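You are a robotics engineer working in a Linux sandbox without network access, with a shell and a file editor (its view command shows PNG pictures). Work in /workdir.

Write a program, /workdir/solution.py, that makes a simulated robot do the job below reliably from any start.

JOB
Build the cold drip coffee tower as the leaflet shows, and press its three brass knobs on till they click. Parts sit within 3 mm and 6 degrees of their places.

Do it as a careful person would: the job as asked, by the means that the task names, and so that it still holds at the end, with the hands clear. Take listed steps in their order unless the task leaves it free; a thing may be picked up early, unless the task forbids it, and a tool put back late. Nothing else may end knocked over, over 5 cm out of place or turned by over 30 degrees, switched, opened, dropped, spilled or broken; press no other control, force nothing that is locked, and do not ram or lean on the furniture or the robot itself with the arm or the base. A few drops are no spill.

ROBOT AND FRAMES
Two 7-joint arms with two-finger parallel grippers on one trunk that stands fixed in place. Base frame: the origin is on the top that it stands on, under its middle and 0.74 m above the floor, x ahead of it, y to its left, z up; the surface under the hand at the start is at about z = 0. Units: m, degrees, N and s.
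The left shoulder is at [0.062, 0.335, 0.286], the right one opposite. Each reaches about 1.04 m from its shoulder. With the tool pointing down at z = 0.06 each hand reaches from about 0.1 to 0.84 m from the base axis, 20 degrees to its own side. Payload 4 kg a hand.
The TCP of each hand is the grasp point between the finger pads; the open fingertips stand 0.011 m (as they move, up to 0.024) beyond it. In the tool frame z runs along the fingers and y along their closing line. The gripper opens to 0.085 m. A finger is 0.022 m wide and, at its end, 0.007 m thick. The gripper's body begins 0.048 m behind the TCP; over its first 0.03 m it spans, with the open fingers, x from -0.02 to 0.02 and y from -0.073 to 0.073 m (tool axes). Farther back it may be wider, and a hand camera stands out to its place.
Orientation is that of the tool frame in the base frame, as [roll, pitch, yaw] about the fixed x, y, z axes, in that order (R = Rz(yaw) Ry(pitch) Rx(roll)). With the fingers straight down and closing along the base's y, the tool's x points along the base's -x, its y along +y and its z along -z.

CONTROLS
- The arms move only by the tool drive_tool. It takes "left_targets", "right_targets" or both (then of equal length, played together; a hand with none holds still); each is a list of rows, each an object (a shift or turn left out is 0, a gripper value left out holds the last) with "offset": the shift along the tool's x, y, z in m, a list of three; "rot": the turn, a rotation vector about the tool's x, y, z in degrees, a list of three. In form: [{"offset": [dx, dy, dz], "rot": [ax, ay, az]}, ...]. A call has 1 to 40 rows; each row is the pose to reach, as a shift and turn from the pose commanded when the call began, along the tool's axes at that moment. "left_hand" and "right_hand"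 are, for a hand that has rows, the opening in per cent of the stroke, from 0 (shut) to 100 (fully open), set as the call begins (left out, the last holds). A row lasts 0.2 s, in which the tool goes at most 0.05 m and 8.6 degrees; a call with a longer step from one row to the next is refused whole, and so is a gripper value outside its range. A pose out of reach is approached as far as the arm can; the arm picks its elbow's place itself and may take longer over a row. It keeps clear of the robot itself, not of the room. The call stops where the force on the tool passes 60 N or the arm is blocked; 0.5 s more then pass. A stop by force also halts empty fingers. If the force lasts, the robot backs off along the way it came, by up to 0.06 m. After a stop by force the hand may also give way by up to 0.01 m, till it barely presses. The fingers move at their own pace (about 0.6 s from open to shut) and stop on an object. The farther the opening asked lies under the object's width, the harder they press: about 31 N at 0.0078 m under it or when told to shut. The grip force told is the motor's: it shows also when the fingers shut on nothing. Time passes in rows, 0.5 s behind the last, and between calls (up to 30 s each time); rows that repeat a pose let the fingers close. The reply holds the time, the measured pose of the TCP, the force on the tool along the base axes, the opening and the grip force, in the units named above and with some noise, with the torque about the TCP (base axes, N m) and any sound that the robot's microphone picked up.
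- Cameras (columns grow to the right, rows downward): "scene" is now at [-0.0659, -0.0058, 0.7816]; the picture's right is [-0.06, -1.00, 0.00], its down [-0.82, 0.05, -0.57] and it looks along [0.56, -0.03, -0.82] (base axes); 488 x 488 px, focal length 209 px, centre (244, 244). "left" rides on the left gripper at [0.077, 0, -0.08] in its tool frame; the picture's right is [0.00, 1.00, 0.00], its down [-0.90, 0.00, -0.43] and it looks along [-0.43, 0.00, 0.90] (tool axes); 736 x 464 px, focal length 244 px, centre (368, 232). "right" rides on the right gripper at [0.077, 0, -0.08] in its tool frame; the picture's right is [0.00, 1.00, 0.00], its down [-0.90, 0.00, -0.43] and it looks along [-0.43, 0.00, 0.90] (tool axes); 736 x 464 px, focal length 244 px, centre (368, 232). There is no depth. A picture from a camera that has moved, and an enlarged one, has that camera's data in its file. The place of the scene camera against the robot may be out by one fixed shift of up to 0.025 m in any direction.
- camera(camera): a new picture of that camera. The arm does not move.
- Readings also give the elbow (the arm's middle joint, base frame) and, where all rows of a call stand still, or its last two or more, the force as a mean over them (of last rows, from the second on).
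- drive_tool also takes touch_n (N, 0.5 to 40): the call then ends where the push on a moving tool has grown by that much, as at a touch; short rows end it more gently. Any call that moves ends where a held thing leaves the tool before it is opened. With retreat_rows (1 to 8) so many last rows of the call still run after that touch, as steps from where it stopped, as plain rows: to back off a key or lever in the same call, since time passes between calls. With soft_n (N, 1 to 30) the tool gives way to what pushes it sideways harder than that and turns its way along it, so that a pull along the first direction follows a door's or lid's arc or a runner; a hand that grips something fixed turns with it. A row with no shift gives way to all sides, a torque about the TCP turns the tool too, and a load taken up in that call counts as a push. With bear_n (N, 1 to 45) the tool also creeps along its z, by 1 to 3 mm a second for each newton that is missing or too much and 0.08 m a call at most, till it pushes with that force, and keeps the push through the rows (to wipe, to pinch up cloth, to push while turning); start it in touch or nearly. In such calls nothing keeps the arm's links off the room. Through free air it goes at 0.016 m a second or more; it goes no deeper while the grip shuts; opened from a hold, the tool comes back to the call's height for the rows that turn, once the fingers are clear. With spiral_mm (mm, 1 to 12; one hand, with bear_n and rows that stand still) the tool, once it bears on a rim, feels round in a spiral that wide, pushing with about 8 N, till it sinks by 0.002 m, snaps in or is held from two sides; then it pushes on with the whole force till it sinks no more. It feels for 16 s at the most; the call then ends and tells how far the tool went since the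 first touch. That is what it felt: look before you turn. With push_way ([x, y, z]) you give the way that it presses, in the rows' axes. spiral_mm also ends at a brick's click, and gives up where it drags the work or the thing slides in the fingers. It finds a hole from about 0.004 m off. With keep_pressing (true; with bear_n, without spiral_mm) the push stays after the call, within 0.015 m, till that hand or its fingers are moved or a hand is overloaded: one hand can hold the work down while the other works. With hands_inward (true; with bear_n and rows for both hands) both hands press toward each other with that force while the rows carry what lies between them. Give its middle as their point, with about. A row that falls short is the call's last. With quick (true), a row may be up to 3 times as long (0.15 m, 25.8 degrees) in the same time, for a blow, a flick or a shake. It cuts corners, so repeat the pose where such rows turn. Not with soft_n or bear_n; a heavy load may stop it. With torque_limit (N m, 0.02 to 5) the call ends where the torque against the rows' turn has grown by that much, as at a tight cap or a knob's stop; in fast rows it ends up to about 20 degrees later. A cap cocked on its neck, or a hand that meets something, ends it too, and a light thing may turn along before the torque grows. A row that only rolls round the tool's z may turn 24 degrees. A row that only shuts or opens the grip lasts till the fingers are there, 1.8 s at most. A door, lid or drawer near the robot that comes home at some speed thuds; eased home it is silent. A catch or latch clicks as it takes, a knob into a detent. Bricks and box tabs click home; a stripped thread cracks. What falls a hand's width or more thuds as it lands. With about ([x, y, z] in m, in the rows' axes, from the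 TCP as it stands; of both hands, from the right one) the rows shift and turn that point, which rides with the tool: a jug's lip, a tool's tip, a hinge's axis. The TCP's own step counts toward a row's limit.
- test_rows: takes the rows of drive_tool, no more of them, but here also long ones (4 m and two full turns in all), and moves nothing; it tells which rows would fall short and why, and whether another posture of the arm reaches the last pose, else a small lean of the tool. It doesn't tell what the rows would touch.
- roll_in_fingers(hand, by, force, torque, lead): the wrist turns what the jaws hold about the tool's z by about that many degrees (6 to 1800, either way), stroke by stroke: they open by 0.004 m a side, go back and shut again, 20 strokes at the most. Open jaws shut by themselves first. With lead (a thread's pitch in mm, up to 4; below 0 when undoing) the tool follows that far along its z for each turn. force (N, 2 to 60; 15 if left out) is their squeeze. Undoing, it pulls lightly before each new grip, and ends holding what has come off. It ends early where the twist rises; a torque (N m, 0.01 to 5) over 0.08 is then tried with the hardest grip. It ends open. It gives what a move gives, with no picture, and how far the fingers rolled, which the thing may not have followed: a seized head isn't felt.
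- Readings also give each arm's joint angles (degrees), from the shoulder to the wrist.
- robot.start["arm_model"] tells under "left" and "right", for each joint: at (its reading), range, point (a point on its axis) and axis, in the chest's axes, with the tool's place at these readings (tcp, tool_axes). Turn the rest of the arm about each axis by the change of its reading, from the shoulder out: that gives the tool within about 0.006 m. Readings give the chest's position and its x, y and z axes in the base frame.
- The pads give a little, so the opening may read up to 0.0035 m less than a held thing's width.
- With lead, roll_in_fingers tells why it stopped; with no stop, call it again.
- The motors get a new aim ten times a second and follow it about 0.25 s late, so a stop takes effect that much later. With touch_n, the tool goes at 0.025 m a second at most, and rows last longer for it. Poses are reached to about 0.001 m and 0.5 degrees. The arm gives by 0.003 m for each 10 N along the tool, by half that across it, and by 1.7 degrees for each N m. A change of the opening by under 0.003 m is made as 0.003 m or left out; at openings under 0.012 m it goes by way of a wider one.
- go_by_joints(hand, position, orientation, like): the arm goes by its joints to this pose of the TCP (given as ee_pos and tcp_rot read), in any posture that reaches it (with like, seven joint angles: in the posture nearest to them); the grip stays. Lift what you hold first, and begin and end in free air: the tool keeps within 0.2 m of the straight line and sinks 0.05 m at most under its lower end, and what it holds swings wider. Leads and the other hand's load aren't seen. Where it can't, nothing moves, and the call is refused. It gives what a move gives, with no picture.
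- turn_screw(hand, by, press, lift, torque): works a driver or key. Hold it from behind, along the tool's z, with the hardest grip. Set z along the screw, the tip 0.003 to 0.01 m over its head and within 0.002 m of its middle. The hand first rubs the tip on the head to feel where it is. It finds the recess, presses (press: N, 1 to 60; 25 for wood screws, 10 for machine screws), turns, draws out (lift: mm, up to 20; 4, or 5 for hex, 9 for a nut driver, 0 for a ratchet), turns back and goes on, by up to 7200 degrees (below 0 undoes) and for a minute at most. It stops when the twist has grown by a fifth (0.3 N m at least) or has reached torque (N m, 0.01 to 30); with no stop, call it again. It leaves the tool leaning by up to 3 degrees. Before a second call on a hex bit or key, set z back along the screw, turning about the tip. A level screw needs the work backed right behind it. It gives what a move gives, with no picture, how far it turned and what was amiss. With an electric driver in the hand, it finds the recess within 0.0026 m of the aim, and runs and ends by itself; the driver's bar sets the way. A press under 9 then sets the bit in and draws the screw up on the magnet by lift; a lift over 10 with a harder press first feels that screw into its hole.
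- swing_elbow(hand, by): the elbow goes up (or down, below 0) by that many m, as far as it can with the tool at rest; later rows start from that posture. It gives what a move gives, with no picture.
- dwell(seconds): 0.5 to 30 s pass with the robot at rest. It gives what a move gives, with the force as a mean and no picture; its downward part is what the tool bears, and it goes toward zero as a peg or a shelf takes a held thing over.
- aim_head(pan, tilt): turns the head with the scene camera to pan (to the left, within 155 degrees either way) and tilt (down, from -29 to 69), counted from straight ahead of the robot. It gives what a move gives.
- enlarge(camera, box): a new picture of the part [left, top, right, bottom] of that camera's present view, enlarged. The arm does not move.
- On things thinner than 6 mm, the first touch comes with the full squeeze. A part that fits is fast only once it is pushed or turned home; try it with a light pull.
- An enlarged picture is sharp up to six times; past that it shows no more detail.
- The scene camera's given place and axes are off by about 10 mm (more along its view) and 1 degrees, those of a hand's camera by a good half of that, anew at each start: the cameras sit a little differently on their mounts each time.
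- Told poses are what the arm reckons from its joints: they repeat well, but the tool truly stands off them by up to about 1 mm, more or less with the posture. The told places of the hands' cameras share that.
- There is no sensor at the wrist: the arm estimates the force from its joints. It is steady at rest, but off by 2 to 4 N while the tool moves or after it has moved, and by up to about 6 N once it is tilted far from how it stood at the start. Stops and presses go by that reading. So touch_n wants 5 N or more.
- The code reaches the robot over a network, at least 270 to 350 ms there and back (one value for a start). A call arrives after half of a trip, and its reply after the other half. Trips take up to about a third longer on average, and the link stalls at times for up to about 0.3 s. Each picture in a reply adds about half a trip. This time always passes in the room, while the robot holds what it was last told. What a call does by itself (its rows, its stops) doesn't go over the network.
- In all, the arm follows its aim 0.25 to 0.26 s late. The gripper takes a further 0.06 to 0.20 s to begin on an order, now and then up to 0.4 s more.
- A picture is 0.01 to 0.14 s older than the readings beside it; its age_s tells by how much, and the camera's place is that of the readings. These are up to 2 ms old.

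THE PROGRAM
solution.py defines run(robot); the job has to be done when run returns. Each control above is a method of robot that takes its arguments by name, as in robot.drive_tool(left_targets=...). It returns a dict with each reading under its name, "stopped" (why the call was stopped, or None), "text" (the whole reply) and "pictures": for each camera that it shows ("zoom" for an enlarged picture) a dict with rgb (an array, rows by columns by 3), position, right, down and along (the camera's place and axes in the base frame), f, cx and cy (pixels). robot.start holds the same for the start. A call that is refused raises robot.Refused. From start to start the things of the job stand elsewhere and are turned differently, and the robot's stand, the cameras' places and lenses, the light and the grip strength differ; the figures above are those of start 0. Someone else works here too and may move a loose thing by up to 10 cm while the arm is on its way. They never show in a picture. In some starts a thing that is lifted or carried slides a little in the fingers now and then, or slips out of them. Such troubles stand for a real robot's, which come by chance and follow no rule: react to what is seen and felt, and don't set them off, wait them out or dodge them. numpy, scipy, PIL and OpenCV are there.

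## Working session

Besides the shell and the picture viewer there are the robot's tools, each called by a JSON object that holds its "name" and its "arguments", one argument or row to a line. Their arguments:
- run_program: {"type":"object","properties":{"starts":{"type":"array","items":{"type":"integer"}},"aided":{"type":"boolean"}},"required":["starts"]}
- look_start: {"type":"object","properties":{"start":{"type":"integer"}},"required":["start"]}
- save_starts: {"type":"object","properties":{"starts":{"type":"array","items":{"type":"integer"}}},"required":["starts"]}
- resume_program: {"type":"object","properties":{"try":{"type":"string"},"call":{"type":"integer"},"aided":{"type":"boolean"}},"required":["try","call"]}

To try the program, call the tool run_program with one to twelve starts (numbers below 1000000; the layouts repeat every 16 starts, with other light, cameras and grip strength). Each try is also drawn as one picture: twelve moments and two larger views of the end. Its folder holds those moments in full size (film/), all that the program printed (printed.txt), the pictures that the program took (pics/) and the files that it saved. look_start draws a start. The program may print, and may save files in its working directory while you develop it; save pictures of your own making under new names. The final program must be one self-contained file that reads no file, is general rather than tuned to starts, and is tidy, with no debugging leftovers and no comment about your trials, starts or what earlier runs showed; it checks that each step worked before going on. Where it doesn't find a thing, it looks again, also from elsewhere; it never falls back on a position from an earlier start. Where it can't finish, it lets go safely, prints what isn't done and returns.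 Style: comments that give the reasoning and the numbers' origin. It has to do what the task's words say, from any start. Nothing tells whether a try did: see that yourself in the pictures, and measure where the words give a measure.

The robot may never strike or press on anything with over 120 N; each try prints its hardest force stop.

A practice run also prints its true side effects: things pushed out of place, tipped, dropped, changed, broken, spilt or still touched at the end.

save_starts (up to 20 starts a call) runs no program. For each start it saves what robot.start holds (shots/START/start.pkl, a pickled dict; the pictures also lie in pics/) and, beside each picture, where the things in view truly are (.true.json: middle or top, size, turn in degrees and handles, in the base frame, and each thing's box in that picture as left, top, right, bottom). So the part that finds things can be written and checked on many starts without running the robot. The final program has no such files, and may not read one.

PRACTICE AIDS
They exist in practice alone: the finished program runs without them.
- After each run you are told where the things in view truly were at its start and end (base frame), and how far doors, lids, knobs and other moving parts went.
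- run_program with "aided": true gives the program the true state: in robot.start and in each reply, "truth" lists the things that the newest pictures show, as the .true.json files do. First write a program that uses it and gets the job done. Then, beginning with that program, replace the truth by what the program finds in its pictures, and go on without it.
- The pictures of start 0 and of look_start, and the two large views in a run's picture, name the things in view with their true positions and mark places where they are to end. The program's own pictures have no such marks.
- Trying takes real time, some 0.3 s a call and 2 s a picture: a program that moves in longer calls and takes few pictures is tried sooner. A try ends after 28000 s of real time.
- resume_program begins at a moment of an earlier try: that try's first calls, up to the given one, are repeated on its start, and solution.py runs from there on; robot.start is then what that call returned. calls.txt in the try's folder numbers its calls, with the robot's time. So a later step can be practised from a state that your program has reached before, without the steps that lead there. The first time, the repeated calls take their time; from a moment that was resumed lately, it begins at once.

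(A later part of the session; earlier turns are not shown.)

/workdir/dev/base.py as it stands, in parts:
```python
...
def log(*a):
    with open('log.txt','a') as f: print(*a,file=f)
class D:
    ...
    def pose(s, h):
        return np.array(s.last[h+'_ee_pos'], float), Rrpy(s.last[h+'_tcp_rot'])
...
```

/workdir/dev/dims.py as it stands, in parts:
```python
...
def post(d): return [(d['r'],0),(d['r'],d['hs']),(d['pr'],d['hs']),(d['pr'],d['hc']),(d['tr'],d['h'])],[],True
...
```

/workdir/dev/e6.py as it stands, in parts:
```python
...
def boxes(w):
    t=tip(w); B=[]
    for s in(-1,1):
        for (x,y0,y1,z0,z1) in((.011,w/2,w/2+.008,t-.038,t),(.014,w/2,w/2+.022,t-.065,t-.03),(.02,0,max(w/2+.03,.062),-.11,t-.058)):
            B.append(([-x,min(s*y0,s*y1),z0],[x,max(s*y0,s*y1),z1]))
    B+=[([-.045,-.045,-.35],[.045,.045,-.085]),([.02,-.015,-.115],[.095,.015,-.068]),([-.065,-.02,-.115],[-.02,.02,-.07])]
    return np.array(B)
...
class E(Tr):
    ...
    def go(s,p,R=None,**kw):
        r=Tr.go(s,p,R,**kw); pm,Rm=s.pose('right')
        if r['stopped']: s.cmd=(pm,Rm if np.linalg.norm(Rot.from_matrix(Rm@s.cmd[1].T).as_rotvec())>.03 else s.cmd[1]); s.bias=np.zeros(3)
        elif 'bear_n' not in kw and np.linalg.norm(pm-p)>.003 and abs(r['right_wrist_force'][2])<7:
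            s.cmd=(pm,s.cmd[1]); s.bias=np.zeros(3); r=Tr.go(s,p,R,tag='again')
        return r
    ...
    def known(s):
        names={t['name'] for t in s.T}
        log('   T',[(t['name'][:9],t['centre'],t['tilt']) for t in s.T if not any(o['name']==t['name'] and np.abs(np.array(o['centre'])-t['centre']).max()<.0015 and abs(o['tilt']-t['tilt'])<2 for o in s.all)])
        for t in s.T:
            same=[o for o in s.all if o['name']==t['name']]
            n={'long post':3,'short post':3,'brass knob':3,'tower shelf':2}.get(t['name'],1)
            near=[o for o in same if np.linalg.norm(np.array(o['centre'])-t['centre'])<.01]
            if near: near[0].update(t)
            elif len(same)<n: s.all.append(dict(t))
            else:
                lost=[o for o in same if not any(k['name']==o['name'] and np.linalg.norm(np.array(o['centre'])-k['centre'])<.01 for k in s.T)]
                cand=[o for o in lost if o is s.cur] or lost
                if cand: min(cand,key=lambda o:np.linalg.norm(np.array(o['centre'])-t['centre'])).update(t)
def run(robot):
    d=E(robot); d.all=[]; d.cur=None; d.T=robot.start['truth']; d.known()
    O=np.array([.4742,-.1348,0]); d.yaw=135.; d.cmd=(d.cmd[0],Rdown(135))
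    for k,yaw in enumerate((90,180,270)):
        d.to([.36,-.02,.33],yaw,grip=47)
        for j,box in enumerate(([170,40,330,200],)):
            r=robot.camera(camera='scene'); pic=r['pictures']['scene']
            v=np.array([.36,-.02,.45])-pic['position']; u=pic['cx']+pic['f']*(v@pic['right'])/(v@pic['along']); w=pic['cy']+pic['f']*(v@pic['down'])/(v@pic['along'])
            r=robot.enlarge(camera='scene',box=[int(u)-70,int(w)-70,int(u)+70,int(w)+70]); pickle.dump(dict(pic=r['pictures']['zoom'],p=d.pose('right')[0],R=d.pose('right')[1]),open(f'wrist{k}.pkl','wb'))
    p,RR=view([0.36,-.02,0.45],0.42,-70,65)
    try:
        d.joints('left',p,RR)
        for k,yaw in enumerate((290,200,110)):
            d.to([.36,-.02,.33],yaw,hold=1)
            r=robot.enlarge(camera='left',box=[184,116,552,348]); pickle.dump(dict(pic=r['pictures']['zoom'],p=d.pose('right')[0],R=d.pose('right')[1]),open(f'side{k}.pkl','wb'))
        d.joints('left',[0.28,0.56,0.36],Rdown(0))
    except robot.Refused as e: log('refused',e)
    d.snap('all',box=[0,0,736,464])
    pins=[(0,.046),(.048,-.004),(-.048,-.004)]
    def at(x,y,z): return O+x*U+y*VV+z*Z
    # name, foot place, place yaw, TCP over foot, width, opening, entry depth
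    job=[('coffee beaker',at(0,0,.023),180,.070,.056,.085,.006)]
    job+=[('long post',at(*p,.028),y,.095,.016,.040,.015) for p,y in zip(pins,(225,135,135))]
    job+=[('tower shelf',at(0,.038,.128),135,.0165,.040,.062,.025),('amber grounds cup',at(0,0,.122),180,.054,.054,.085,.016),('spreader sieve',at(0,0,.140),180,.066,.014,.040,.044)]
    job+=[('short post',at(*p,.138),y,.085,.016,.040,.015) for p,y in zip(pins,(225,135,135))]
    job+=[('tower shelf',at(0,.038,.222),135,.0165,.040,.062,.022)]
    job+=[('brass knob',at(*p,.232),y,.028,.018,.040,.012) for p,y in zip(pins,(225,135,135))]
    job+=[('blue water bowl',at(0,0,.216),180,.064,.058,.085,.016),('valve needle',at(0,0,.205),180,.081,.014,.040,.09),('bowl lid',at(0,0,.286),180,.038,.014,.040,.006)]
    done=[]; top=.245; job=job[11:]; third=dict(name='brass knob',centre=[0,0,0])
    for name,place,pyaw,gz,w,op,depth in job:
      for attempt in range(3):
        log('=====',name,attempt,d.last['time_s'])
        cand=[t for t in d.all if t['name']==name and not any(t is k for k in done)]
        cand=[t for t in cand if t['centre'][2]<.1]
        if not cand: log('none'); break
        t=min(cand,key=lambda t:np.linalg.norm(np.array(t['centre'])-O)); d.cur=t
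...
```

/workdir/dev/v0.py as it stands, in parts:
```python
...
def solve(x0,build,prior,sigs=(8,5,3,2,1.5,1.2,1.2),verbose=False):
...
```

View /workdir/pics/m1.png

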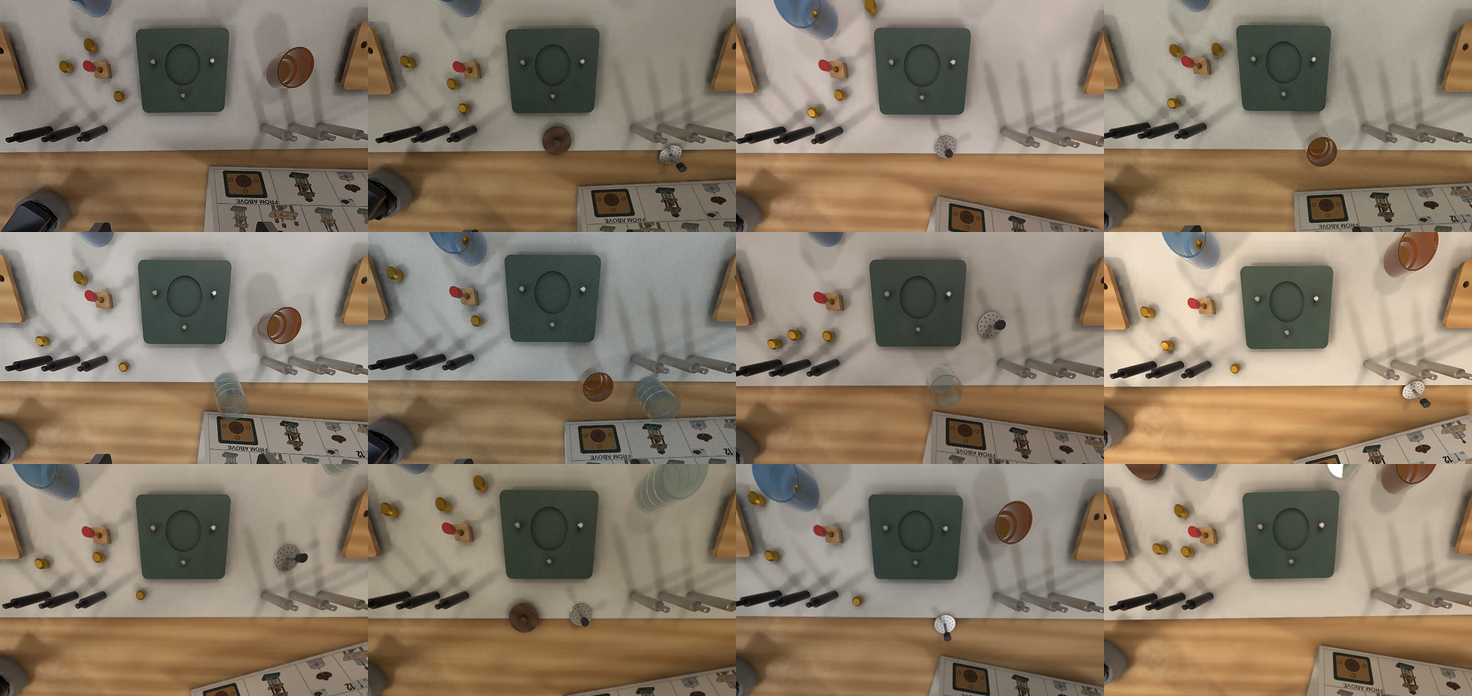

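```bash
cd /workdir; mkdir -p src; cat > src/10_geometry.py <<'E'
"""Builds the cold drip coffee tower with the right arm and the camera on its hand.

Every part is known by its shape and colour alone. It is found by laying its edges over the
pictures, looked at again just before the grip, measured in the hand above its place, lowered
till it touches, and checked in a picture once it is let go. A part that has been moved or has
slipped out of the fingers is searched for and taken again.

Lengths are in metres and angles in degrees unless a comment says otherwise.
"""
from functools import cached_property

import cv2
import numpy as np
from scipy.spatial import cKDTree
from scipy.spatial.transform import Rotation

MM = 0.001
EAST, NORTH, UP = np.eye(3)


# ------------------------------------------------------------------------------------ geometry

def norm(v):
    return np.linalg.norm(v, axis=-1)


def unit(v):
    return v / (norm(v)[..., None] + 1e-12)


def turn(vector):
    """The rotation matrix of a rotation vector in degrees."""
    return Rotation.from_rotvec(vector, degrees=True).as_matrix()


def turn_vector(matrix):
    return Rotation.from_matrix(matrix).as_rotvec(degrees=True)


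def angle(a, b):
    return np.degrees(np.arccos(np.clip((unit(a) * unit(b)).sum(-1), -1, 1)))


def swing(a, b):
    """The shortest rotation that takes direction a to direction b."""
    axis = np.cross(a, b)
    if norm(axis) < 1e-9:
        axis = np.cross(a, np.eye(3)[np.argmin(np.abs(a))])
    return turn(unit(axis) * angle(a, b))


def bearing(v):
    return np.degrees(np.arctan2(v[1], v[0]))


def towards(degrees):
    """The level direction of a bearing."""
    return turn(UP * degrees)[:, 0]


def level(v):
    return v * [1, 1, 0]


def wrap(degrees):
    return (degrees + 180) % 360 - 180


def spaced(low, high, step):
    return np.linspace(low, high, int(np.ceil((high - low) / step - 1e-6)) + 1)


def grid(*axes):
    return np.stack(np.meshgrid(*axes, indexing='ij'), -1).reshape(-1, len(axes))


class Pose:
    """A place p and the axes R (as columns) of one frame in another."""

    def __init__(self, p, R=np.eye(3)):
        self.p = np.array(p, float)
        self.R = R

    def __matmul__(self, other):
        return Pose(self.out(other.p), self.R @ other.R)

    @property
    def axis(self):
        return self.R[:, 2]

    def inverse(self):
        return Pose(-self.p @ self.R, self.R.T)

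    def out(self, points):
        return points @ self.R.T + self.p

    def into(self, points):
        return (points - self.p) @ self.R

    def shifted(self, shift):
        return Pose(self.p + shift, self.R)

    def turned(self, rotation, pivot):
        return Pose(pivot + rotation @ (self.p - pivot), rotation @ self.R)

E
cat > src/20_kit.py <<'E'

# ------------------------------------------------------------------------------------- the kit

MAT = 8 * MM  # top of the mat that the kit is laid out on; the table is z = 0

# Colours against the white of the mat, as ranges of green/red, blue/red and brightness. The
# ranges span each material's look from shadow to highlight.
BRASS = (0.60, 0.92), (0.00, 0.42), (0.20, 1.60)
WOOD = (0.62, 0.84), (0.30, 0.60), (0.40, 1.30)
AMBER = (0.35, 0.85), (0.00, 0.75), (0.20, 1.00)
BROWN = (0.55, 0.85), (0.35, 0.75), (0.12, 0.65)
BLUE = (1.08, 2.50), (1.15, 4.00), (0.25, 1.30)
GREEN = (1.15, 1.80), (1.05, 1.60), (0.12, 0.60)
RED = (0.10, 0.62), (0.10, 0.65), (0.15, 1.30)
BLACK = (0.70, 1.40), (0.70, 1.60), (0.00, 0.35)
STEEL = (0.82, 1.15), (0.65, 1.20), (0.15, 1.60)
CLEAR = (0.92, 1.40), (0.65, 1.40), (0.20, 1.20)


def circle(x, y, r, z, step):
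    count = max(16, int(2 * np.pi * r / step))
    a = (np.arange(count) + 0.5) * 2 * np.pi / count
    cos, sin, zero = np.cos(a), np.sin(a), np.zeros(count)
    return np.c_[x + r * cos, y + r * sin, z + zero], np.c_[-sin, cos, zero]


def segment(a, b, step):
    a, b = np.array(a), np.array(b)
    count = max(3, int(norm(b - a) / step))
    share = (np.arange(count)[:, None] + 0.5) / count
    return a + share * (b - a), np.tile(unit(b - a), (count, 1))


def joined(curves):
    return tuple(np.vstack(column) for column in zip(*curves))


def between_heights(points, rays, z0, z1):
    """The stretch of each ray (0 at the point, 1 at the eye) that lies between two heights."""
    rise = rays[:, 2:] + 1e-12
    a, b = (z0 - points[:, 2:]) / rise, (z1 - points[:, 2:]) / rise
    return np.maximum(np.minimum(a, b), 0), np.minimum(np.maximum(a, b), 1)


class Shape:
    """A part made of upright drums, in its own frame: origin at the foot, z up its axis.

    Sizes are given in mm: drums as (radius, bottom, top), further visible rings as (radius,
    height). key is the drum that has the part's colour. grip is the width of what the fingers
    hold and the height down to which their tips reach.
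    """
    round = True
    STEP = 4 * MM  # spacing of the points along an edge
    SKIN = 0.3 * MM  # so deep a ray must cut into the bulk to count as blocked

    def __init__(self, name, colour, drums, rings=(), key=0, grip=(0, 0), glass=False):
        self.name, self.colour, self.glass = name, np.log(np.array(colour) + 0.01), glass
        self.width, self.tips = np.array(grip) * MM
        self.drums = np.array([(0, 0, *drum) for drum in drums]) * MM
        rings = list(rings)
        for i, (r, z0, z1) in enumerate(drums):
            rings += [(r, z1)] + ([(r, z0)] if i == 0 or r > drums[i - 1][0] else [])
        self.rims = joined([circle(0, 0, r * MM, z * MM, self.STEP) for r, z in rings])
        self.height = max(z for _, z in rings) * MM
        self.radius = self.drums[:, 2].max()
        self.middle = UP * self.height / 2
        # Points well inside the key drum show its colour from whichever side it is seen.
        r, z0, z1 = self.drums[key, 2:]
        self.patch = circle(0, 0, 0.55 * r, 0, 1)[0][::2]
        self.patch[:, 2] = z0 + (z1 - z0) * np.tile([0.25, 0.6, 0.4, 0.75], 2)

    def edges(self, eye):
        """Points on the edges and their directions, with the walls' outlines seen from eye."""
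        curves = [self.rims]
        for x, y, r, z0, z1 in self.drums:
            away = np.hypot(eye[0] - x, eye[1] - y)
            if z1 - z0 > 6 * MM and away > 2 * r:
                for side in (-1, 1):
                    a = np.arctan2(eye[1] - y, eye[0] - x) + side * np.arccos(r / away)
                    u, v = x + r * np.cos(a), y + r * np.sin(a)
                    curves.append(segment([u, v, z0], [u, v, z1], self.STEP))
        return joined(curves)

    def hides(self, points, eye):
        """Which of the points the part's bulk hides from the eye (all in the part's frame)."""
        if self.glass or not len(self.drums):
            return np.zeros(len(points), bool)
        rays = eye - points
        x, y, r, z0, z1 = self.drums.T
        first, last = between_heights(points, rays, z0 + self.SKIN, z1 - self.SKIN)
        u, v, du, dv = points[:, :1] - x, points[:, 1:2] - y, rays[:, :1], rays[:, 1:2]
        nearest = np.clip(-(u * du + v * dv) / (du * du + dv * dv + 1e-12), first, last)
        inside = np.hypot(u + nearest * du, v + nearest * dv) < r - self.SKIN
        return (inside & (last > first)).any(1)

    @cached_property
    def skin(self):
        """Points 1.5 mm apart on the surface, for the map of heights. A glass is open above."""
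        step, curves = 1.5 * MM, [self.rims]
        for x, y, r, z0, z1 in self.drums:
            curves += [circle(x, y, r, z, step) for z in spaced(z0, z1, step)]
            for z in [z0] if self.glass else [z0, z1]:
                curves += [circle(x, y, inner, z, step) for inner in spaced(0, r, step)]
        return joined(curves)[0]


class Plate(Shape):
    """A slab with round corners (mm). Its origin lies under the tower's axis, x runs along its
    long side and y towards the third post."""
    round = False

    def __init__(self, name, colour, half, front, back, corner, thick, rings, pins=(), grip=(0, 0)):
        self.name, self.colour, self.glass = name, np.log(np.array(colour) + 0.01), False
        self.width, self.tips = np.array(grip) * MM
        self.half, self.front, self.back, self.corner, self.thick = (
            size * MM for size in (half, front, back, corner, thick))
        self.drums = np.array(pins).reshape(-1, 5) * MM
        rings = np.array(rings) * MM
        self.holes = rings if not len(pins) else rings[:0]
        curves = [circle(*ring, self.thick, self.STEP) for ring in rings]
        curves += [circle(x, y, r, z, self.STEP) for x, y, r, _, z in self.drums]
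        self.rims = joined(curves + self.outline(0) + self.outline(self.thick))
        self.height = max([self.thick, *self.drums[:, 4]])
        self.middle = np.array([0, (self.front + self.back) / 2, self.height / 2])
        self.radius = np.hypot(self.half, (self.back - self.front) / 2)
        self.patch = grid([-0.7 * self.half, -0.5 * self.half, 0.5 * self.half, 0.7 * self.half],
                          [0.6 * self.front, 0.6 * self.back], [self.thick])

    def outline(self, z):
        w, y0, y1, c = self.half, self.front, self.back, self.corner
        points, directions = circle(0, 0, c, z, self.STEP)
        points[:, 0] += np.sign(points[:, 0]) * (w - c)
        points[:, 1] += np.where(points[:, 1] > 0, y1 - c, y0 + c)
        return ([(points, directions)]
                + [segment([c - w, y, z], [w - c, y, z], self.STEP) for y in (y0, y1)]
                + [segment([x, y0 + c, z], [x, y1 - c, z], self.STEP) for x in (-w, w)])

    def covers(self, x, y, inset):
        c = self.corner
        out_x = np.maximum(np.abs(x) - self.half + c, 0)
        out_y = np.maximum(np.maximum(y - self.back, self.front - y) + c, 0)
        solid = np.hypot(out_x, out_y) < c - inset
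        for u, v, r in self.holes:
            solid &= np.hypot(x - u, y - v) > r + inset
        return solid

    def hides(self, points, eye):
        rays = eye - points
        first, last = between_heights(points, rays, self.SKIN, self.thick - self.SKIN)
        along = first + (last - first) * np.array([0, 0.15, 0.5, 1])
        solid = self.covers(points[:, :1] + along * rays[:, :1],
                            points[:, 1:2] + along * rays[:, 1:2], self.SKIN)
        return (solid & (last > first)).any(1) | Shape.hides(self, points, eye)

    @cached_property
    def skin(self):
        step = 1.5 * MM
        points = grid(spaced(-self.half, self.half, step), spaced(self.front, self.back, step),
                      [0, self.thick])
        pins = [circle(x, y, inner, z, step)[0] for x, y, r, _, z in self.drums
                for inner in spaced(0, r, step)]
        return np.vstack([points[self.covers(points[:, 0], points[:, 1], 0)], *pins])


# The kit's sizes in mm, as measured in close pictures.
PINS = (0, 46), (48, -4), (-48, -4)
BASE = Plate('base', GREEN, 75, -50, 74, 10, 20, [(0, 0, 30)],
             pins=[(x, y, 3.4, 20, 34.5) for x, y in PINS])
# A shelf is too wide for the gripper: one finger goes into its big hole, one behind its back edge.
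SHELF = Plate('shelf', WOOD, 62, -38, 58, 8, 10, [(0, 0, 21)] + [(x, y, 5) for x, y in PINS],
              grip=(40, -5))
BEAKER = Shape('beaker', CLEAR, [(28, 0, 84)], [(25.5, 84), (28, 22), (28, 42), (28, 62)],
               grip=(56, 50), glass=True)
LONG_POST = Shape('long post', STEEL, [(8, 0, 100), (4, 100, 123.5)], [(2.7, 125)], grip=(16, 68))
SHORT_POST = Shape('short post', BLACK, [(8, 0, 84), (4, 84, 104.5)], [(2.7, 106)], grip=(16, 56))
CUP = Shape('cup', AMBER, [(20, 0, 16), (27, 16, 62)], [(25, 62)], key=1, grip=(54, 35), glass=True)
SIEVE = Shape('sieve', BLACK, [(22.5, 0, 3), (3, 3, 44), (7, 44, 58)], key=2, grip=(14, 39))
KNOB = Shape('knob', BRASS, [(9, 0, 16)], [(6, 19)], grip=(18, 3.5))
BOWL = Shape('bowl', BLUE, [(20, 0, 16), (29, 16, 76)], [(26.5, 76), (7.5, 20)], key=1,
             grip=(58, 46), glass=True)
NEEDLE = Shape('needle', RED, [(3, 0, 57), (7, 57, 69.5)], key=1, grip=(14, 55))
LID = Shape('lid', BROWN, [(25.5, 0, 7), (29, 7, 11), (8, 11, 28)], key=1, grip=(16, 14))


class Thing:
    """One part of the kit, and where it is believed to be."""

    def __init__(self, shape, pose):
        self.shape, self.pose = shape, pose

    @property
    def middle(self):
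        return self.pose.out(self.shape.middle)

    @property
    def tilt(self):
        return angle(self.pose.axis, UP)

    @property
    def skin(self):
        return self.pose.out(self.shape.skin)

    def hides(self, points, eye):
        return self.shape.hides(self.pose.into(points), self.pose.into(eye))

E
cat > src/30_hand.py <<'E'

# ------------------------------------------------------------------------------------ the hand

STROKE = 0.085
PAD = 11 * MM  # half the width of a finger


def tip_reach(opening):
    """How far the fingertips stand beyond the TCP: they swing on 57 mm links, from the stated
    11 mm when open to 24 mm when nearly shut."""
    return np.sqrt(0.057 ** 2 - (opening / 2 - 0.005) ** 2) - 0.032


def finger_boxes(opening):
    """Pads, their backs, and the links of both fingers, as boxes (low corner, high corner) in
    the tool frame. Sizes from the gripper's data and from pictures of the hand."""
    y, tip = opening / 2, tip_reach(opening)
    one = [(PAD, y, y + 0.007, tip - 0.038, tip),
           (0.007, y, y + 0.013, tip - 0.038, tip - 0.014),
           (0.014, y, y + 0.020, tip - 0.060, tip - 0.036),
           (0.014, y, min(y + 0.038, 0.073), -0.090, tip - 0.043),
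           (0.020, min(y, 0.020), max(y + 0.012, 0.030), -0.090, tip - 0.058)]
    return np.array([[[-x, min(s * y0, s * y1), z0], [x, max(s * y0, s * y1), z1]]
                     for x, y0, y1, z0, z1 in one for s in (-1, 1)])


def boxes_hide(boxes, points, eye):
    rays = (eye - points)[:, None] + 1e-12
    a, b = (boxes[:, 0] - points[:, None]) / rays, (boxes[:, 1] - points[:, None]) / rays
    first, last = np.minimum(a, b).max(2), np.maximum(a, b).min(2)
    return (np.minimum(last, 1) > np.maximum(first, 0.005)).any(1)

E
cat > src/40_vision.py <<'E'

# -------------------------------------------------------------------------------------- seeing

class Camera:
    """What is learnt about the hand camera: how it sits off its told place, and its white."""

    def __init__(self):
        self.error = np.zeros(6)  # shift (m) and turn (radians) in the camera's own axes
        self.white = np.array([175.0, 168.0, 158.0])

    def true_pose(self, told):
        return told @ Pose(self.error[:3], turn(np.degrees(self.error[3:])))


class View:
    """One picture, with the pose of the camera and of the fingers that stand in it."""

    def __init__(self, picture, camera, tool, opening):
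        self.camera, self.tool, self.fingers = camera, tool, finger_boxes(opening)
        u, _, vt = np.linalg.svd(np.array([picture[k] for k in ('right', 'down', 'along')]).T)
        self.told = Pose(picture['position'], u @ vt)
        self.pose = camera.true_pose(self.told)
        self.f = picture['f']
        self.centre = np.array([picture['cx'], picture['cy']]) - 0.5  # a pixel's middle is whole
        self.rgb = np.ascontiguousarray(picture['rgb'])
        self.size = np.array(self.rgb.shape[1::-1])
        self.smooth = cv2.GaussianBlur(self.rgb.astype(np.float32), (0, 0), 0.8)
        self.dx, self.dy = (cv2.Sobel(self.smooth, -1, *d, scale=1 / 8) for d in ((1, 0), (0, 1)))
        # Most of a picture is plain, so its median slope is its grain; an edge must top that.
        self.grain = 0.8 + 2.0 * np.median(norm(self.dx[::4, ::4]))

    @cached_property
    def field(self):
        """Per pixel, the way that nearby edges run, as cos and sin of the doubled angle. It is
        1 long by any clear edge, faint or strong, and near 0 in plain or tangled places."""
        xx, yy, xy = (cv2.GaussianBlur((a * b).sum(2), (0, 0), 2.0) for a, b in
                      ((self.dx, self.dx), (self.dy, self.dy), (self.dx, self.dy)))
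        return np.dstack([xx - yy, 2 * xy]) / (xx + yy + 0.5 * self.grain ** 2)[..., None]

    def pixels(self, local):
        return self.f * local[..., :2] / np.maximum(local[..., 2:], 1e-3) + self.centre

    def project(self, points):
        return self.pixels(self.pose.into(points))

    def shows(self, pixels, border=3):
        return ((pixels > border) & (pixels < self.size - 1 - border)).all(-1)

    @staticmethod
    def sample(image, pixels):
        pixels = np.clip(pixels, -9999, 9999).astype(np.float32)
        return cv2.remap(image, pixels, None, cv2.INTER_LINEAR, borderMode=cv2.BORDER_REPLICATE)

    def blocked(self, points, others):
        eye = self.pose.p
        hidden = boxes_hide(self.fingers, self.tool.into(points), self.tool.into(eye))
        for other in others:
            hidden |= other.hides(points, eye)
        return hidden

    def edges(self, thing, others=()):
        """The thing's edge points that this picture would show, their pixels, and the
        directions across the edges."""
        points, directions = thing.shape.edges(thing.pose.into(self.pose.p))
        points, directions = thing.pose.out(points), directions @ thing.pose.R.T
        pixels = self.project(points)
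        along = self.project(points + directions * MM) - pixels
        # An edge seen end-on crowds its points into a few pixels and tells nothing.
        keep = self.shows(pixels) & (norm(along) > 0.25 * MM * self.f / norm(points - self.pose.p))
        keep[keep] = ~self.blocked(points[keep], [thing, *others])
        return points[keep], pixels[keep], unit(along[keep]) @ np.array([[0, 1], [-1, 0]])

    def likeness(self, pixels, colour):
        """1 where the pixels lie in a colour's ranges, falling to 0 a fifth outside them."""
        r, g, b = np.moveaxis(self.sample(self.smooth, pixels) / self.camera.white + 0.01, -1, 0)
        seen = np.log(np.stack([g / r, b / r, np.maximum(r, b)], -1) + 0.01)
        outside = np.maximum(np.maximum(colour[:, 0] - seen, seen - colour[:, 1]), 0)
        return np.maximum(1 - outside @ [8, 5, 2.5], 0)

    def nearest_edges(self, pixels, across, spread):
        """How far across each predicted edge the likeliest real one lies, and how clear it is."""
        steps = np.arange(-np.ceil(2.5 * spread) - 1, np.ceil(2.5 * spread) + 1.1, 0.5)
        places = pixels[:, None] + steps[:, None] * across[:, None]
        dx, dy = self.sample(self.dx, places), self.sample(self.dy, places)
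        nx, ny = across[:, 0, None, None], across[:, 1, None, None]
        slope = norm(dx * nx + dy * ny)
        # A slope along the predicted edge means that another edge crosses it here.
        strength = np.maximum(slope - 1.5 * norm(dy * nx - dx * ny), 0)[:, 1:-1]
        before, here, after = slope[:, :-2], slope[:, 1:-1], slope[:, 2:]
        clear = ((here >= before) & (here > after)) * strength / (strength + self.grain)
        merit = clear * np.sqrt(here / (here + 6 * self.grain))
        best = np.argmax(merit * np.exp(-0.5 * (steps[1:-1] / spread) ** 2), 1)
        at = np.arange(len(best)), best
        bend = np.minimum(before[at] - 2 * here[at] + after[at], -1e-6)
        shift = np.clip(0.25 * (before[at] - after[at]) / bend, -0.25, 0.25)
        return steps[best + 1] + shift, clear[at]


def scan(thing, views, shifts, others=()):
    """For each shift of the thing, how well the pictures' edges and colour agree with it."""
    patch = thing.pose.out(thing.shape.patch)
    colour, patches, seeing = np.zeros(len(shifts)), np.zeros(len(shifts)), []
    for view in views:
        if view.shows(view.project(thing.middle), -60):
            seeing.append(view)
            pixels = view.project(patch + shifts[:, None])
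            shown = view.shows(pixels) & ~view.blocked(patch, others)
            colour += (view.likeness(pixels, thing.shape.colour) * shown).sum(1)
            patches += shown.sum(1)
    colour /= np.maximum(patches, 4)
    scores, worth = np.zeros(len(shifts)), np.flatnonzero(colour > 0.3)
    if len(worth):
        total, count = 0, 0
        for view in seeing:
            points, _, across = view.edges(thing, others)
            if len(points):
                every = slice(None, None, len(points) // 70 + 1)
                nx, ny = across[every].T
                pixels = view.pixels(view.pose.into(points[every])
                                     + (shifts[worth] @ view.pose.R)[:, None])
                field, shown = view.sample(view.field, pixels), view.shows(pixels)
                agree = field[..., 0] * (nx * nx - ny * ny) + field[..., 1] * 2 * nx * ny
                total, count = total + (agree * shown).sum(1), count + shown.sum(1)
        # The added count keeps a few lucky points at a picture's border from scoring high.
        scores[worth] = total / (count + 15) * (0.5 + 0.5 * colour[worth])
    return scores


def refine(thing, views, slack, others=(), frame=np.eye(3), reach=3 * MM, calibrate=False):
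    """Moves the thing till its edges lie on the pictures' (reweighted least squares).

    slack is how far its present pose may be out: three shifts (m) and three turns (degrees)
    along the axes of frame. With calibrate, the camera's place on its mount is fitted too.
    """
    camera = views[0].camera
    axes = np.kron(np.eye(2), frame)
    sigma = np.r_[slack[:3], np.radians(slack[3:])]
    stiffness = np.zeros((12, 12))
    stiffness[:6, :6] = axes @ np.diag(sigma ** -2) @ axes.T
    # The stated errors of a hand camera's place: some 6 mm and 0.6 degrees.
    stiffness[6:, 6:] = np.diag(np.repeat([0.006, 0.011], 3) ** -2.0)
    moved, free = np.r_[np.zeros(6), camera.error], 12 if calibrate else 6
    for share in (1, 0.7, 0.5, 0.35, 0.25, 0.15, 0, 0):
        rows, gaps, weights, spreads = [], [], [], []
        for view in views:
            points, pixels, across = view.edges(thing, others)
            if len(points) < 8:
                continue
            local = view.pose.into(points)
            spread = max(share * reach * view.f / local[:, 2].mean(), 1.5)
            gap, clear = view.nearest_edges(pixels, across, spread)
            # How many pixels an edge moves across itself as its point moves in the room.
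            pull = np.c_[across, -(across * local[:, :2]).sum(1) / local[:, 2]]
            pull *= view.f / local[:, 2:]
            world = pull @ view.pose.R.T
            rows.append(np.c_[world, np.cross(points - thing.middle, world),
                              -pull, -np.cross(local, pull)][:, :free])
            gaps.append(gap)
            weights.append(clear ** 2)
            spreads.append(np.full(len(gap), 0.5 * spread))
        if not rows:
            return
        rows, gaps, weights, spreads = map(np.concatenate, (rows, gaps, weights, spreads))
        step, hold = np.zeros(free), stiffness[:free, :free]
        for _ in range(4):
            # Errors along one edge go together, so a point counts as good to 1.5 pixels only.
            weight = weights / (1 + ((gaps - rows @ step) / spreads) ** 2) / 1.5 ** 2
            step = np.linalg.solve(rows.T @ (rows * weight[:, None]) + hold,
                                   rows.T @ (gaps * weight) - hold @ moved[:free])
        moved[:free] += step
        thing.pose = thing.pose.turned(turn(np.degrees(step[3:6])), thing.middle).shifted(step[:3])
        if calibrate:
            camera.error = moved[6:].copy()
            for view in views:
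                view.pose = camera.true_pose(view.told)


def support(thing, views, others=()):
    """The share of the thing's edges that the pictures bear out, lessened by a wrong colour."""
    found, count, colours = 0, 0, []
    patch = thing.pose.out(thing.shape.patch)
    for view in views:
        points, pixels, across = view.edges(thing, others)
        if len(points) >= 8:
            # An edge counts within 1.3 pixels, or 0.5 mm in a close picture.
            near = max(1.3, 0.5 * MM * view.f / norm(thing.middle - view.pose.p))
            gap, clear = view.nearest_edges(pixels, across, 0.6 * near)
            found += (np.minimum(clear / 0.5, 1) * (np.abs(gap) < near)).sum()
            count += len(points)
            pixels = view.project(patch)
            shown = view.shows(pixels) & ~view.blocked(patch, others)
            colours += list(view.likeness(pixels[None], thing.shape.colour)[0, shown])
    return found / (count + 5) * min(1, 0.4 + np.mean(colours) if colours else 1)

E
cat > dev/lib.py <<'E'
import glob,pickle,sys,os
src=''.join(open(f).read() for f in sorted(glob.glob('/workdir/src/[0-9]*.py')))
exec(compile(src,'/workdir/dev/all.py','exec'),globals()); open('/workdir/dev/all.py','w').write(src)
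NAMES={'long post':LONG_POST,'short post':SHORT_POST,'tower shelf':SHELF,'coffee beaker':BEAKER,'amber grounds cup':CUP,'spreader sieve':SIEVE,'blue water bowl':BOWL,'valve needle':NEEDLE,'bowl lid':LID,'brass knob':KNOB,'tower base':BASE}
def load(f,cam):
    d=pickle.load(open(f,'rb')); v=View(d['pic'],cam,Pose(d['p'],d['R']),d['w']); v.truth=d.get('truth'); v.file=f; return v
def from_truth(t):
    s=NAMES[t['name']]; R=turn(UP*t['yaw']); return Thing(s,Pose(np.array(t['centre'])-R@s.middle,R))
def draw(v,things,others=(),sc=1,crop=None):
    im=cv2.resize(v.rgb,None,fx=sc,fy=sc,interpolation=cv2.INTER_CUBIC)
    for t in things:
        for p in v.edges(t,others)[1]: cv2.circle(im,tuple(int(round(c)) for c in (p+.5)*sc-.5),1,(255,0,255),-1)
    if crop:
        c=((v.project(things[0].middle)+.5)*sc).astype(int); im=cv2.copyMakeBorder(im,crop,crop,crop,crop,0); c=np.clip(c,0,v.size*sc-1)
        im=im[c[1]+crop//2:c[1]+crop//2+crop,c[0]+crop//2:c[0]+crop//2+crop].copy()
    return im
def save(name,ims,cols):
    ims=list(ims)
    while len(ims)%cols: ims.append(ims[0]*0)
    cv2.imwrite(name,np.vstack([np.hstack(ims[i:i+cols]) for i in range(0,len(ims),cols)])[:,:,::-1])
def label(im,s):
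    cv2.putText(im,s,(2,12),0,.42,(255,255,0),1); return im
np.set_printoptions(precision=2,suppress=True,linewidth=200)
def calib(run):
    cam=Camera(); V=[load(f,cam) for f in sorted(glob.glob(run+'/*cal[012].pkl'))]
    o=V[0].tool.p*[1,1,0]+UP*MAT; b=Thing(BASE,Pose(o,turn(UP*135)))
    refine(b,V,[.01,.01,1e-4,.1,.1,2],reach=.008,calibrate=True); refine(b,V,[.01,.01,1e-4,.1,.1,2],reach=.002,calibrate=True)
    ring=b.pose.out(circle(0,.012,.12,0,.005)[0]); px=np.vstack([v.sample(v.smooth,v.project(ring)[None])[0][v.shows(v.project(ring))&~v.blocked(ring,[])] for v in V])
    px=px[px.min(1)>.7*px.max(1)]; cam.white=np.median(px[px.sum(1)>=np.median(px.sum(1))],0)
    return cam,b,V
E
cat > dev/t1.py <<'E'
from lib import *
import time
ims=[]
for run in sorted(glob.glob('/workdir/runs/008_*'))+sorted(glob.glob('/workdir/runs/010_*')):
    t=time.time(); cam,b,V=calib(run)
    nd=[t for t in V[0].truth if t['name']=='valve needle'][0]['centre']
    print(run[-11:],(b.pose.p-nd)[:2]*1e3,round(bearing(b.pose.R[:,0]),2),cam.error[:3]*1e3,np.degrees(cam.error[3:]),cam.white.round(),[round(float(support(b,[v])),2) for v in V],round(time.time()-t,1))
    if len(ims)<4: ims+=[draw(v,[b]) for v in V[:2]]
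save('/workdir/pics/m1.png',ims,2)
E
cd dev; OMP_NUM_THREADS=1 python t1.py
```

```text
/008_start1 [102.65 -94.78] 135.53 [-0.64  7.85 -4.13] [1.03 0.05 0.1 ] [154. 147. 141.] [0.86, 0.82, 0.87] 0.3
008_start10 [102.86 -96.01] 135.37 [ 0.79  2.34 -3.71] [ 0.14 -0.49 -0.07] [160. 154. 140.] [0.83, 0.82, 0.8] 0.3
008_start11 [101.99 -96.25] 134.79 [-3.12 -2.35  6.8 ] [0.32 0.02 0.03] [187. 175. 166.] [0.82, 0.78, 0.8] 0.3
008_start15 [101.77 -95.6 ] 134.58 [ 5.3   5.4  -0.81] [0.3  0.22 0.03] [193. 187. 171.] [0.81, 0.81, 0.84] 0.3
008_start16 [102.2  -95.64] 134.56 [-0.24  6.78 -4.42] [ 0.47 -0.04  0.24] [184. 181. 176.] [0.8, 0.82, 0.82] 0.3
008_start22 [102.26 -95.65] 134.75 [-1.22  5.31  4.1 ] [0.35 0.35 0.17] [156. 160. 160.] [0.81, 0.8, 0.78] 0.3
/008_start3 [101.77 -95.37] 135.23 [-2.79  2.13  8.41] [1.14 0.71 0.16] [183. 172. 160.] [0.86, 0.76, 0.82] 0.3
008_start30 [102.23 -95.32] 134.89 [ 0.49 -2.09 -7.07] [0.46 0.03 0.  ] [225. 208. 186.] [0.85, 0.82, 0.81] 0.3
/008_start4 [101.55 -96.36] 134.99 [ 1.02  0.19 -1.  ] [ 0.66 -0.19 -0.08] [179. 166. 150.] [0.82, 0.81, 0.79] 0.3
/008_start5 [101.4  -95.97] 134.92 [ 0.62 -4.75 15.09] [0.58 0.49 0.21] [156. 146. 127.] [0.74, 0.8, 0.79] 0.3
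/008_start7 [102.08 -96.91] 134.64 [5.1  1.25 1.05] [0.63 0.49 0.11] [168. 164. 156.] [0.78, 0.81, 0.8] 0.3
/008_start8 [101.81 -94.57] 135.52 [-4.28 -1.07  8.11] [ 0.57 -0.44  0.14] [193. 179. 160.] [0.79, 0.81, 0.79] 0.3
010_start17 [102.3  -94.48] 135.02 [-0.9   4.82  6.78] [0.7  0.25 0.14] [152. 146. 128.] [0.83, 0.77, 0.81] 0.3
010_start18 [102.97 -95.95] 135.43 [-9.61 -4.03  3.41] [ 0.68  0.03 -0.13] [166. 154. 138.] [0.79, 0.77, 0.84] 0.3
010_start20 [102.29 -95.46] 135.06 [1.1  2.48 0.44] [0.87 0.39 0.13] [174. 157. 136.] [0.82, 0.81, 0.82] 0.3
010_start24 [103.06 -93.95] 135.05 [-1.31  0.69 -3.7 ] [ 0.44 -0.13  0.03] [202. 182. 156.] [0.76, 0.83, 0.84] 0.3
```

View /workdir/pics/m1.png

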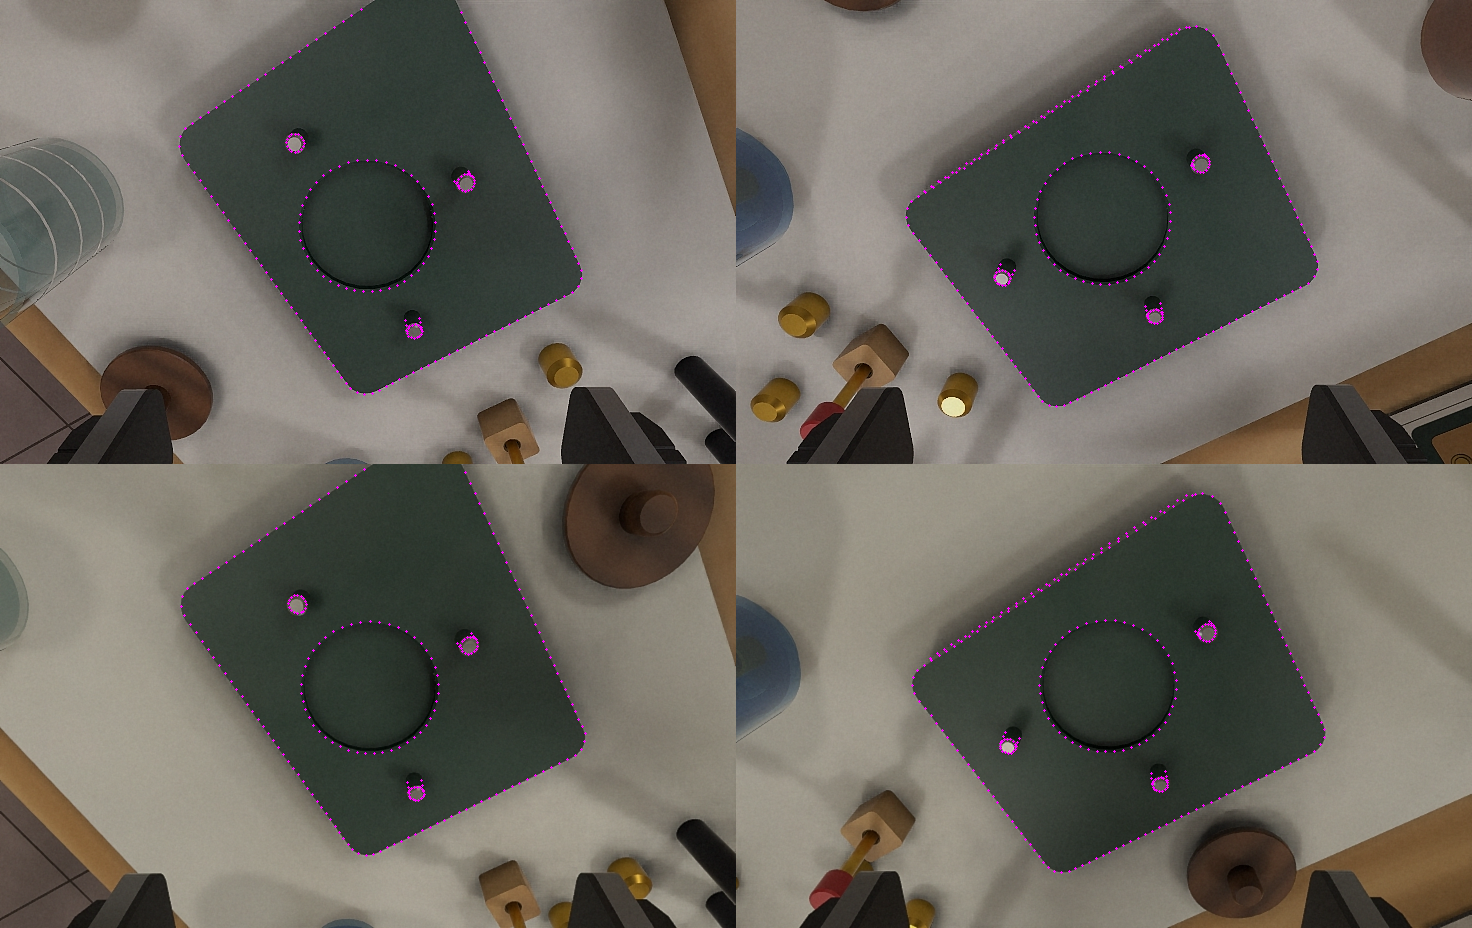

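```bash
cd /workdir; cat > src/45_search.py <<'E'

SURE = 0.5  # support from which a fit is believed; wrong fits stay under about 0.4
TILE = 0.064  # within such a square a part looks much the same from a camera 0.3 m away


def resting(shape, tilt, heading, floor):
    """The pose of a part that rests on a floor, its axis leaning by tilt towards heading."""
    R = turn(UP * heading) @ turn(NORTH * tilt)
    lowest = (shape.rims[0] @ R[2]).min()
    return Pose(UP * (floor - lowest) - level(R @ shape.middle), R)


def stances(shape):
    """The ways a part may rest, in groups from the likeliest on, each centred on the origin."""
    if not shape.round:
        # A shelf lies on its 14 mm rails, or on the mat once it has fallen.
        floors = [MAT] if shape is BASE else [MAT + 14 * MM, MAT - 2 * MM]
        return [[resting(shape, 0, heading, floor) for heading in range(0, 360, 5)]
                for floor in floors]
    # Across the mat's edge a part leans by up to 22 degrees. Posts and needle stand in holders.
    floor = MAT + 2 * MM if shape is NEEDLE else MAT
    groups = [[resting(shape, 0, 0, floor), resting(shape, 0, 0, floor - 6 * MM)]]
    if shape not in (LONG_POST, SHORT_POST, NEEDLE):
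        groups.append([resting(shape, tilt, heading, 0) for tilt, step in ((9, 45), (18, 24))
                       for heading in range(0, 360, step)])
    step = int(np.clip(0.6 / shape.height, 5, 15))  # the ends move 5 mm from one to the next
    groups.append([resting(shape, tilt, heading, MAT - 2 * MM) for tilt in shape.fallen
                   for heading in range(0, 360, 360 if tilt == 180 else step)])
    return groups


def overlap(a, b):
    """Whether two parts would have to share some room."""
    return norm(level(a.middle - b.middle)) < 0.7 * (girth(a) + girth(b)) and (
        abs(a.middle[2] - b.middle[2]) < (a.shape.height + b.shape.height) / 2)


def girth(thing):
    return thing.shape.radius if thing.shape.round else thing.shape.back - thing.shape.middle[1]


def search(shape, views, spots, others, wanted=1):
    """Up to wanted parts of a shape that the pictures show within a tile of any of the spots
    and apart from the other things, best first, each as (support, thing)."""
    side = np.arange(-TILE / 2 + 2 * MM, TILE / 2, 4 * MM)
    shifts, found = grid(side, side, [0]), []
    for group in stances(shape):
        leads = []
        for spot in spots:
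            if not colour_near(shape, views, group[0].shifted(level(spot))):
                continue
            for stance in group:
                thing = Thing(shape, stance.shifted(level(spot)))
                scores = scan(thing, views, shifts)
                for _ in range(2):
                    best = np.argmax(scores)
                    leads.append((scores[best], Thing(shape, thing.pose.shifted(shifts[best]))))
                    scores[norm(shifts - shifts[best]) < 14 * MM] = 0
        tried = []
        for score, thing in sorted(leads, key=lambda lead: -lead[0]):
            if score < 0.15 or len(tried) >= 6 + 3 * wanted:
                break
            alike = sum(norm(thing.middle - middle) < 12 * MM for middle in tried)
            if alike < (1 if len(group) < 3 else 3) and not any(overlap(thing, o) for o in others):
                tried.append(thing.middle)
                refine(thing, views, [0.01, 0.01, 0.004, 8, 8, 8], others, reach=4 * MM)
                found.append((support(thing, views, others), thing))
        best = []
        for merit, thing in sorted(found, key=lambda pair: -pair[0]):
            if not any(overlap(thing, other) for other in [*others, *(t for _, t in best)]):
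                best.append((merit, thing))
        found = best[:wanted]
        if len(found) == wanted and found[-1][0] > SURE + 0.1:
            break
    return found


def colour_near(shape, views, pose):
    """A quick test for a tile: whether most pictures show the part's colour anywhere in it."""
    reach = TILE / 2 + shape.height / 2 + (0 if shape.round else 0.03)
    side = spaced(-reach, reach, 4 * MM)
    points = pose.out(shape.patch).mean(0) + grid(side, side, [0])
    votes = [(view.likeness(pixels[None], shape.colour) > 0.7).sum() >= 3 for view in views
             for pixels in [view.project(points)] if view.shows(pixels).mean() > 0.3]
    return 2 * sum(votes) >= len(votes) > 0

E
python - <<'E'
import re
s=open('/workdir/src/20_kit.py').read()
s=s.replace("key=0, grip=(0, 0), glass=False):\n        self.name, self.colour, self.glass = name, np.log(np.array(colour) + 0.01), glass\n","key=0, grip=(0, 0), glass=False,\n                 fallen=(90,)):\n        self.name, self.colour, self.glass = name, np.log(np.array(colour) + 0.01), glass\n        self.fallen = fallen\n")
s=s.replace("    hold and the height down to which their tips reach.\n","    hold and the height down to which their tips reach. fallen lists the tilts at which the part\n    comes to rest after a fall.\n")
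open('/workdir/src/20_kit.py','w').write(s)
E
cat >> dev/lib.py <<'E'
def calib2(run):
    cam,b,V=calib(run); S=[load(f,cam) for f in sorted(glob.glob(run+'/survey*.pkl'))]
    refine(b,V+S,[.01,.01,1e-4,.1,.1,2],reach=.004,calibrate=True)
    return cam,b,V,S
E
cat > dev/t2.py <<'E'
from lib import *
import time
KIT=[(SHELF,2),(BOWL,1),(CUP,1),(LID,1),(NEEDLE,1),(SHORT_POST,3),(KNOB,3),(SIEVE,1),(LONG_POST,3),(BEAKER,1)]
for run in sorted(glob.glob('/workdir/runs/008_*'))[int(sys.argv[1])::int(sys.argv[2])]:
    cam,b,V,S=calib2(run)
    T=[t for t in S[0].truth]
    print(run[-11:],round(bearing(b.pose.R[:,0]),2),cam.error[:3]*1e3,np.degrees(cam.error[3:]))
    spots=b.pose.out(grid(np.arange(-7,8)*TILE,np.arange(-3,4)*TILE,[0]))
    others=[b]
    for shape,n in KIT:
        t0=time.time(); F=search(shape,S,spots,others,n); out=''
        for m,t in F:
            c=[(norm(t.middle-k['centre']),k) for v in S for k in v.truth if NAMES.get(k['name']) is shape]
            e,k=min(c,key=lambda x:x[0])
            out+=f" | {m:.2f} {((t.middle-k['centre'])*1e3).round(1)} t{t.tilt:.0f}/{k['tilt']}"
            if m>.4: others.append(t)
        print(f'   {shape.name:10s} {time.time()-t0:4.1f}s',out,flush=True)
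E
cd dev; OMP_NUM_THREADS=1 python t2.py 0 6
```

```text
/008_start1 135.07 [ 1.87  5.63 -4.36] [ 0.54 -0.54  0.36]
   shelf      77.0s  | 0.81 [0.4 0.4 0. ] t0/0 | 0.80 [-0.1  1.1 -0.1] t0/0
   bowl        1.9s  | 0.69 [ 0.4  0.9 -0.1] t0/0
   cup         4.8s  | 0.70 [ 0.3  0.7 -0.4] t1/0
   lid         3.7s  | 0.88 [0.8 0.3 0.5] t1/0
   needle      4.8s  | 0.57 [ 0.9  0.3 -1.2] t2/0
   short post  3.1s  | 0.92 [-0.  -0.1  0.1] t0/0 | 0.87 [-0.2  0.7 -0.3] t0/0 | 0.85 [-0.1 -0.2 -0.2] t0/0
   knob        9.3s  | 0.89 [ 0.1  0.4 -0.7] t1/0 | 0.84 [-0.6  0.7 -0.8] t1/0 | 0.40 [  67.5 -299.3   -3.8] t98/0
   sieve       1.8s  | 0.91 [ 0.7  0.3 -1.3] t1/0
   long post   5.3s  | 0.88 [ 0.8  0.5 -0.2] t0/0 | 0.86 [ 0.8 -0.4 -0.6] t0/0 | 0.83 [ 0.8 -0.5 -0.2] t0/0
   beaker      6.9s  | 0.68 [0.1 0.3 0.8] t0/0
/008_start3 135.14 [-1.46 -0.31  8.54] [0.59 0.42 0.12]
   shelf      94.9s  | 0.79 [0.1 1.5 0.4] t0/0 | 0.78 [-0.7 -0.4 -0.3] t0/0
   bowl        2.3s  | 0.70 [-0.6 -0.2  0.6] t0/0
   cup         4.4s  | 0.68 [-0.5  0.6  0.2] t1/0
   lid         3.7s  | 0.73 [-0.3 -0.1 -1.7] t2/0
   needle      3.7s  | 0.58 [ 0.2 -0.6 -0.5] t2/0
   short post  2.7s  | 0.88 [-0.6 -0.1  0.6] t0/0 | 0.87 [-0.8 -0.6 -0.1] t0/0 | 0.85 [-0.7 -0.4  0.2] t0/0
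   knob        0.8s  | 0.89 [-0.7 -0.   0.1] t1/0 | 0.86 [-1.  -0.4 -0.4] t2/0 | 0.86 [-39.9  17.2  -0.4] t1/0
   sieve       2.2s  | 0.89 [-0.1  0.4 -0.4] t0/0
   long post   7.0s  | 0.88 [-0.2  0.4  0.1] t0/0 | 0.85 [-0.3  0.8 -0.3] t0/0 | 0.83 [-0.2  0.6 -0.1] t0/0
   beaker     137.0s  | 0.60 [0.6 0.4 1.7] t0/0
```

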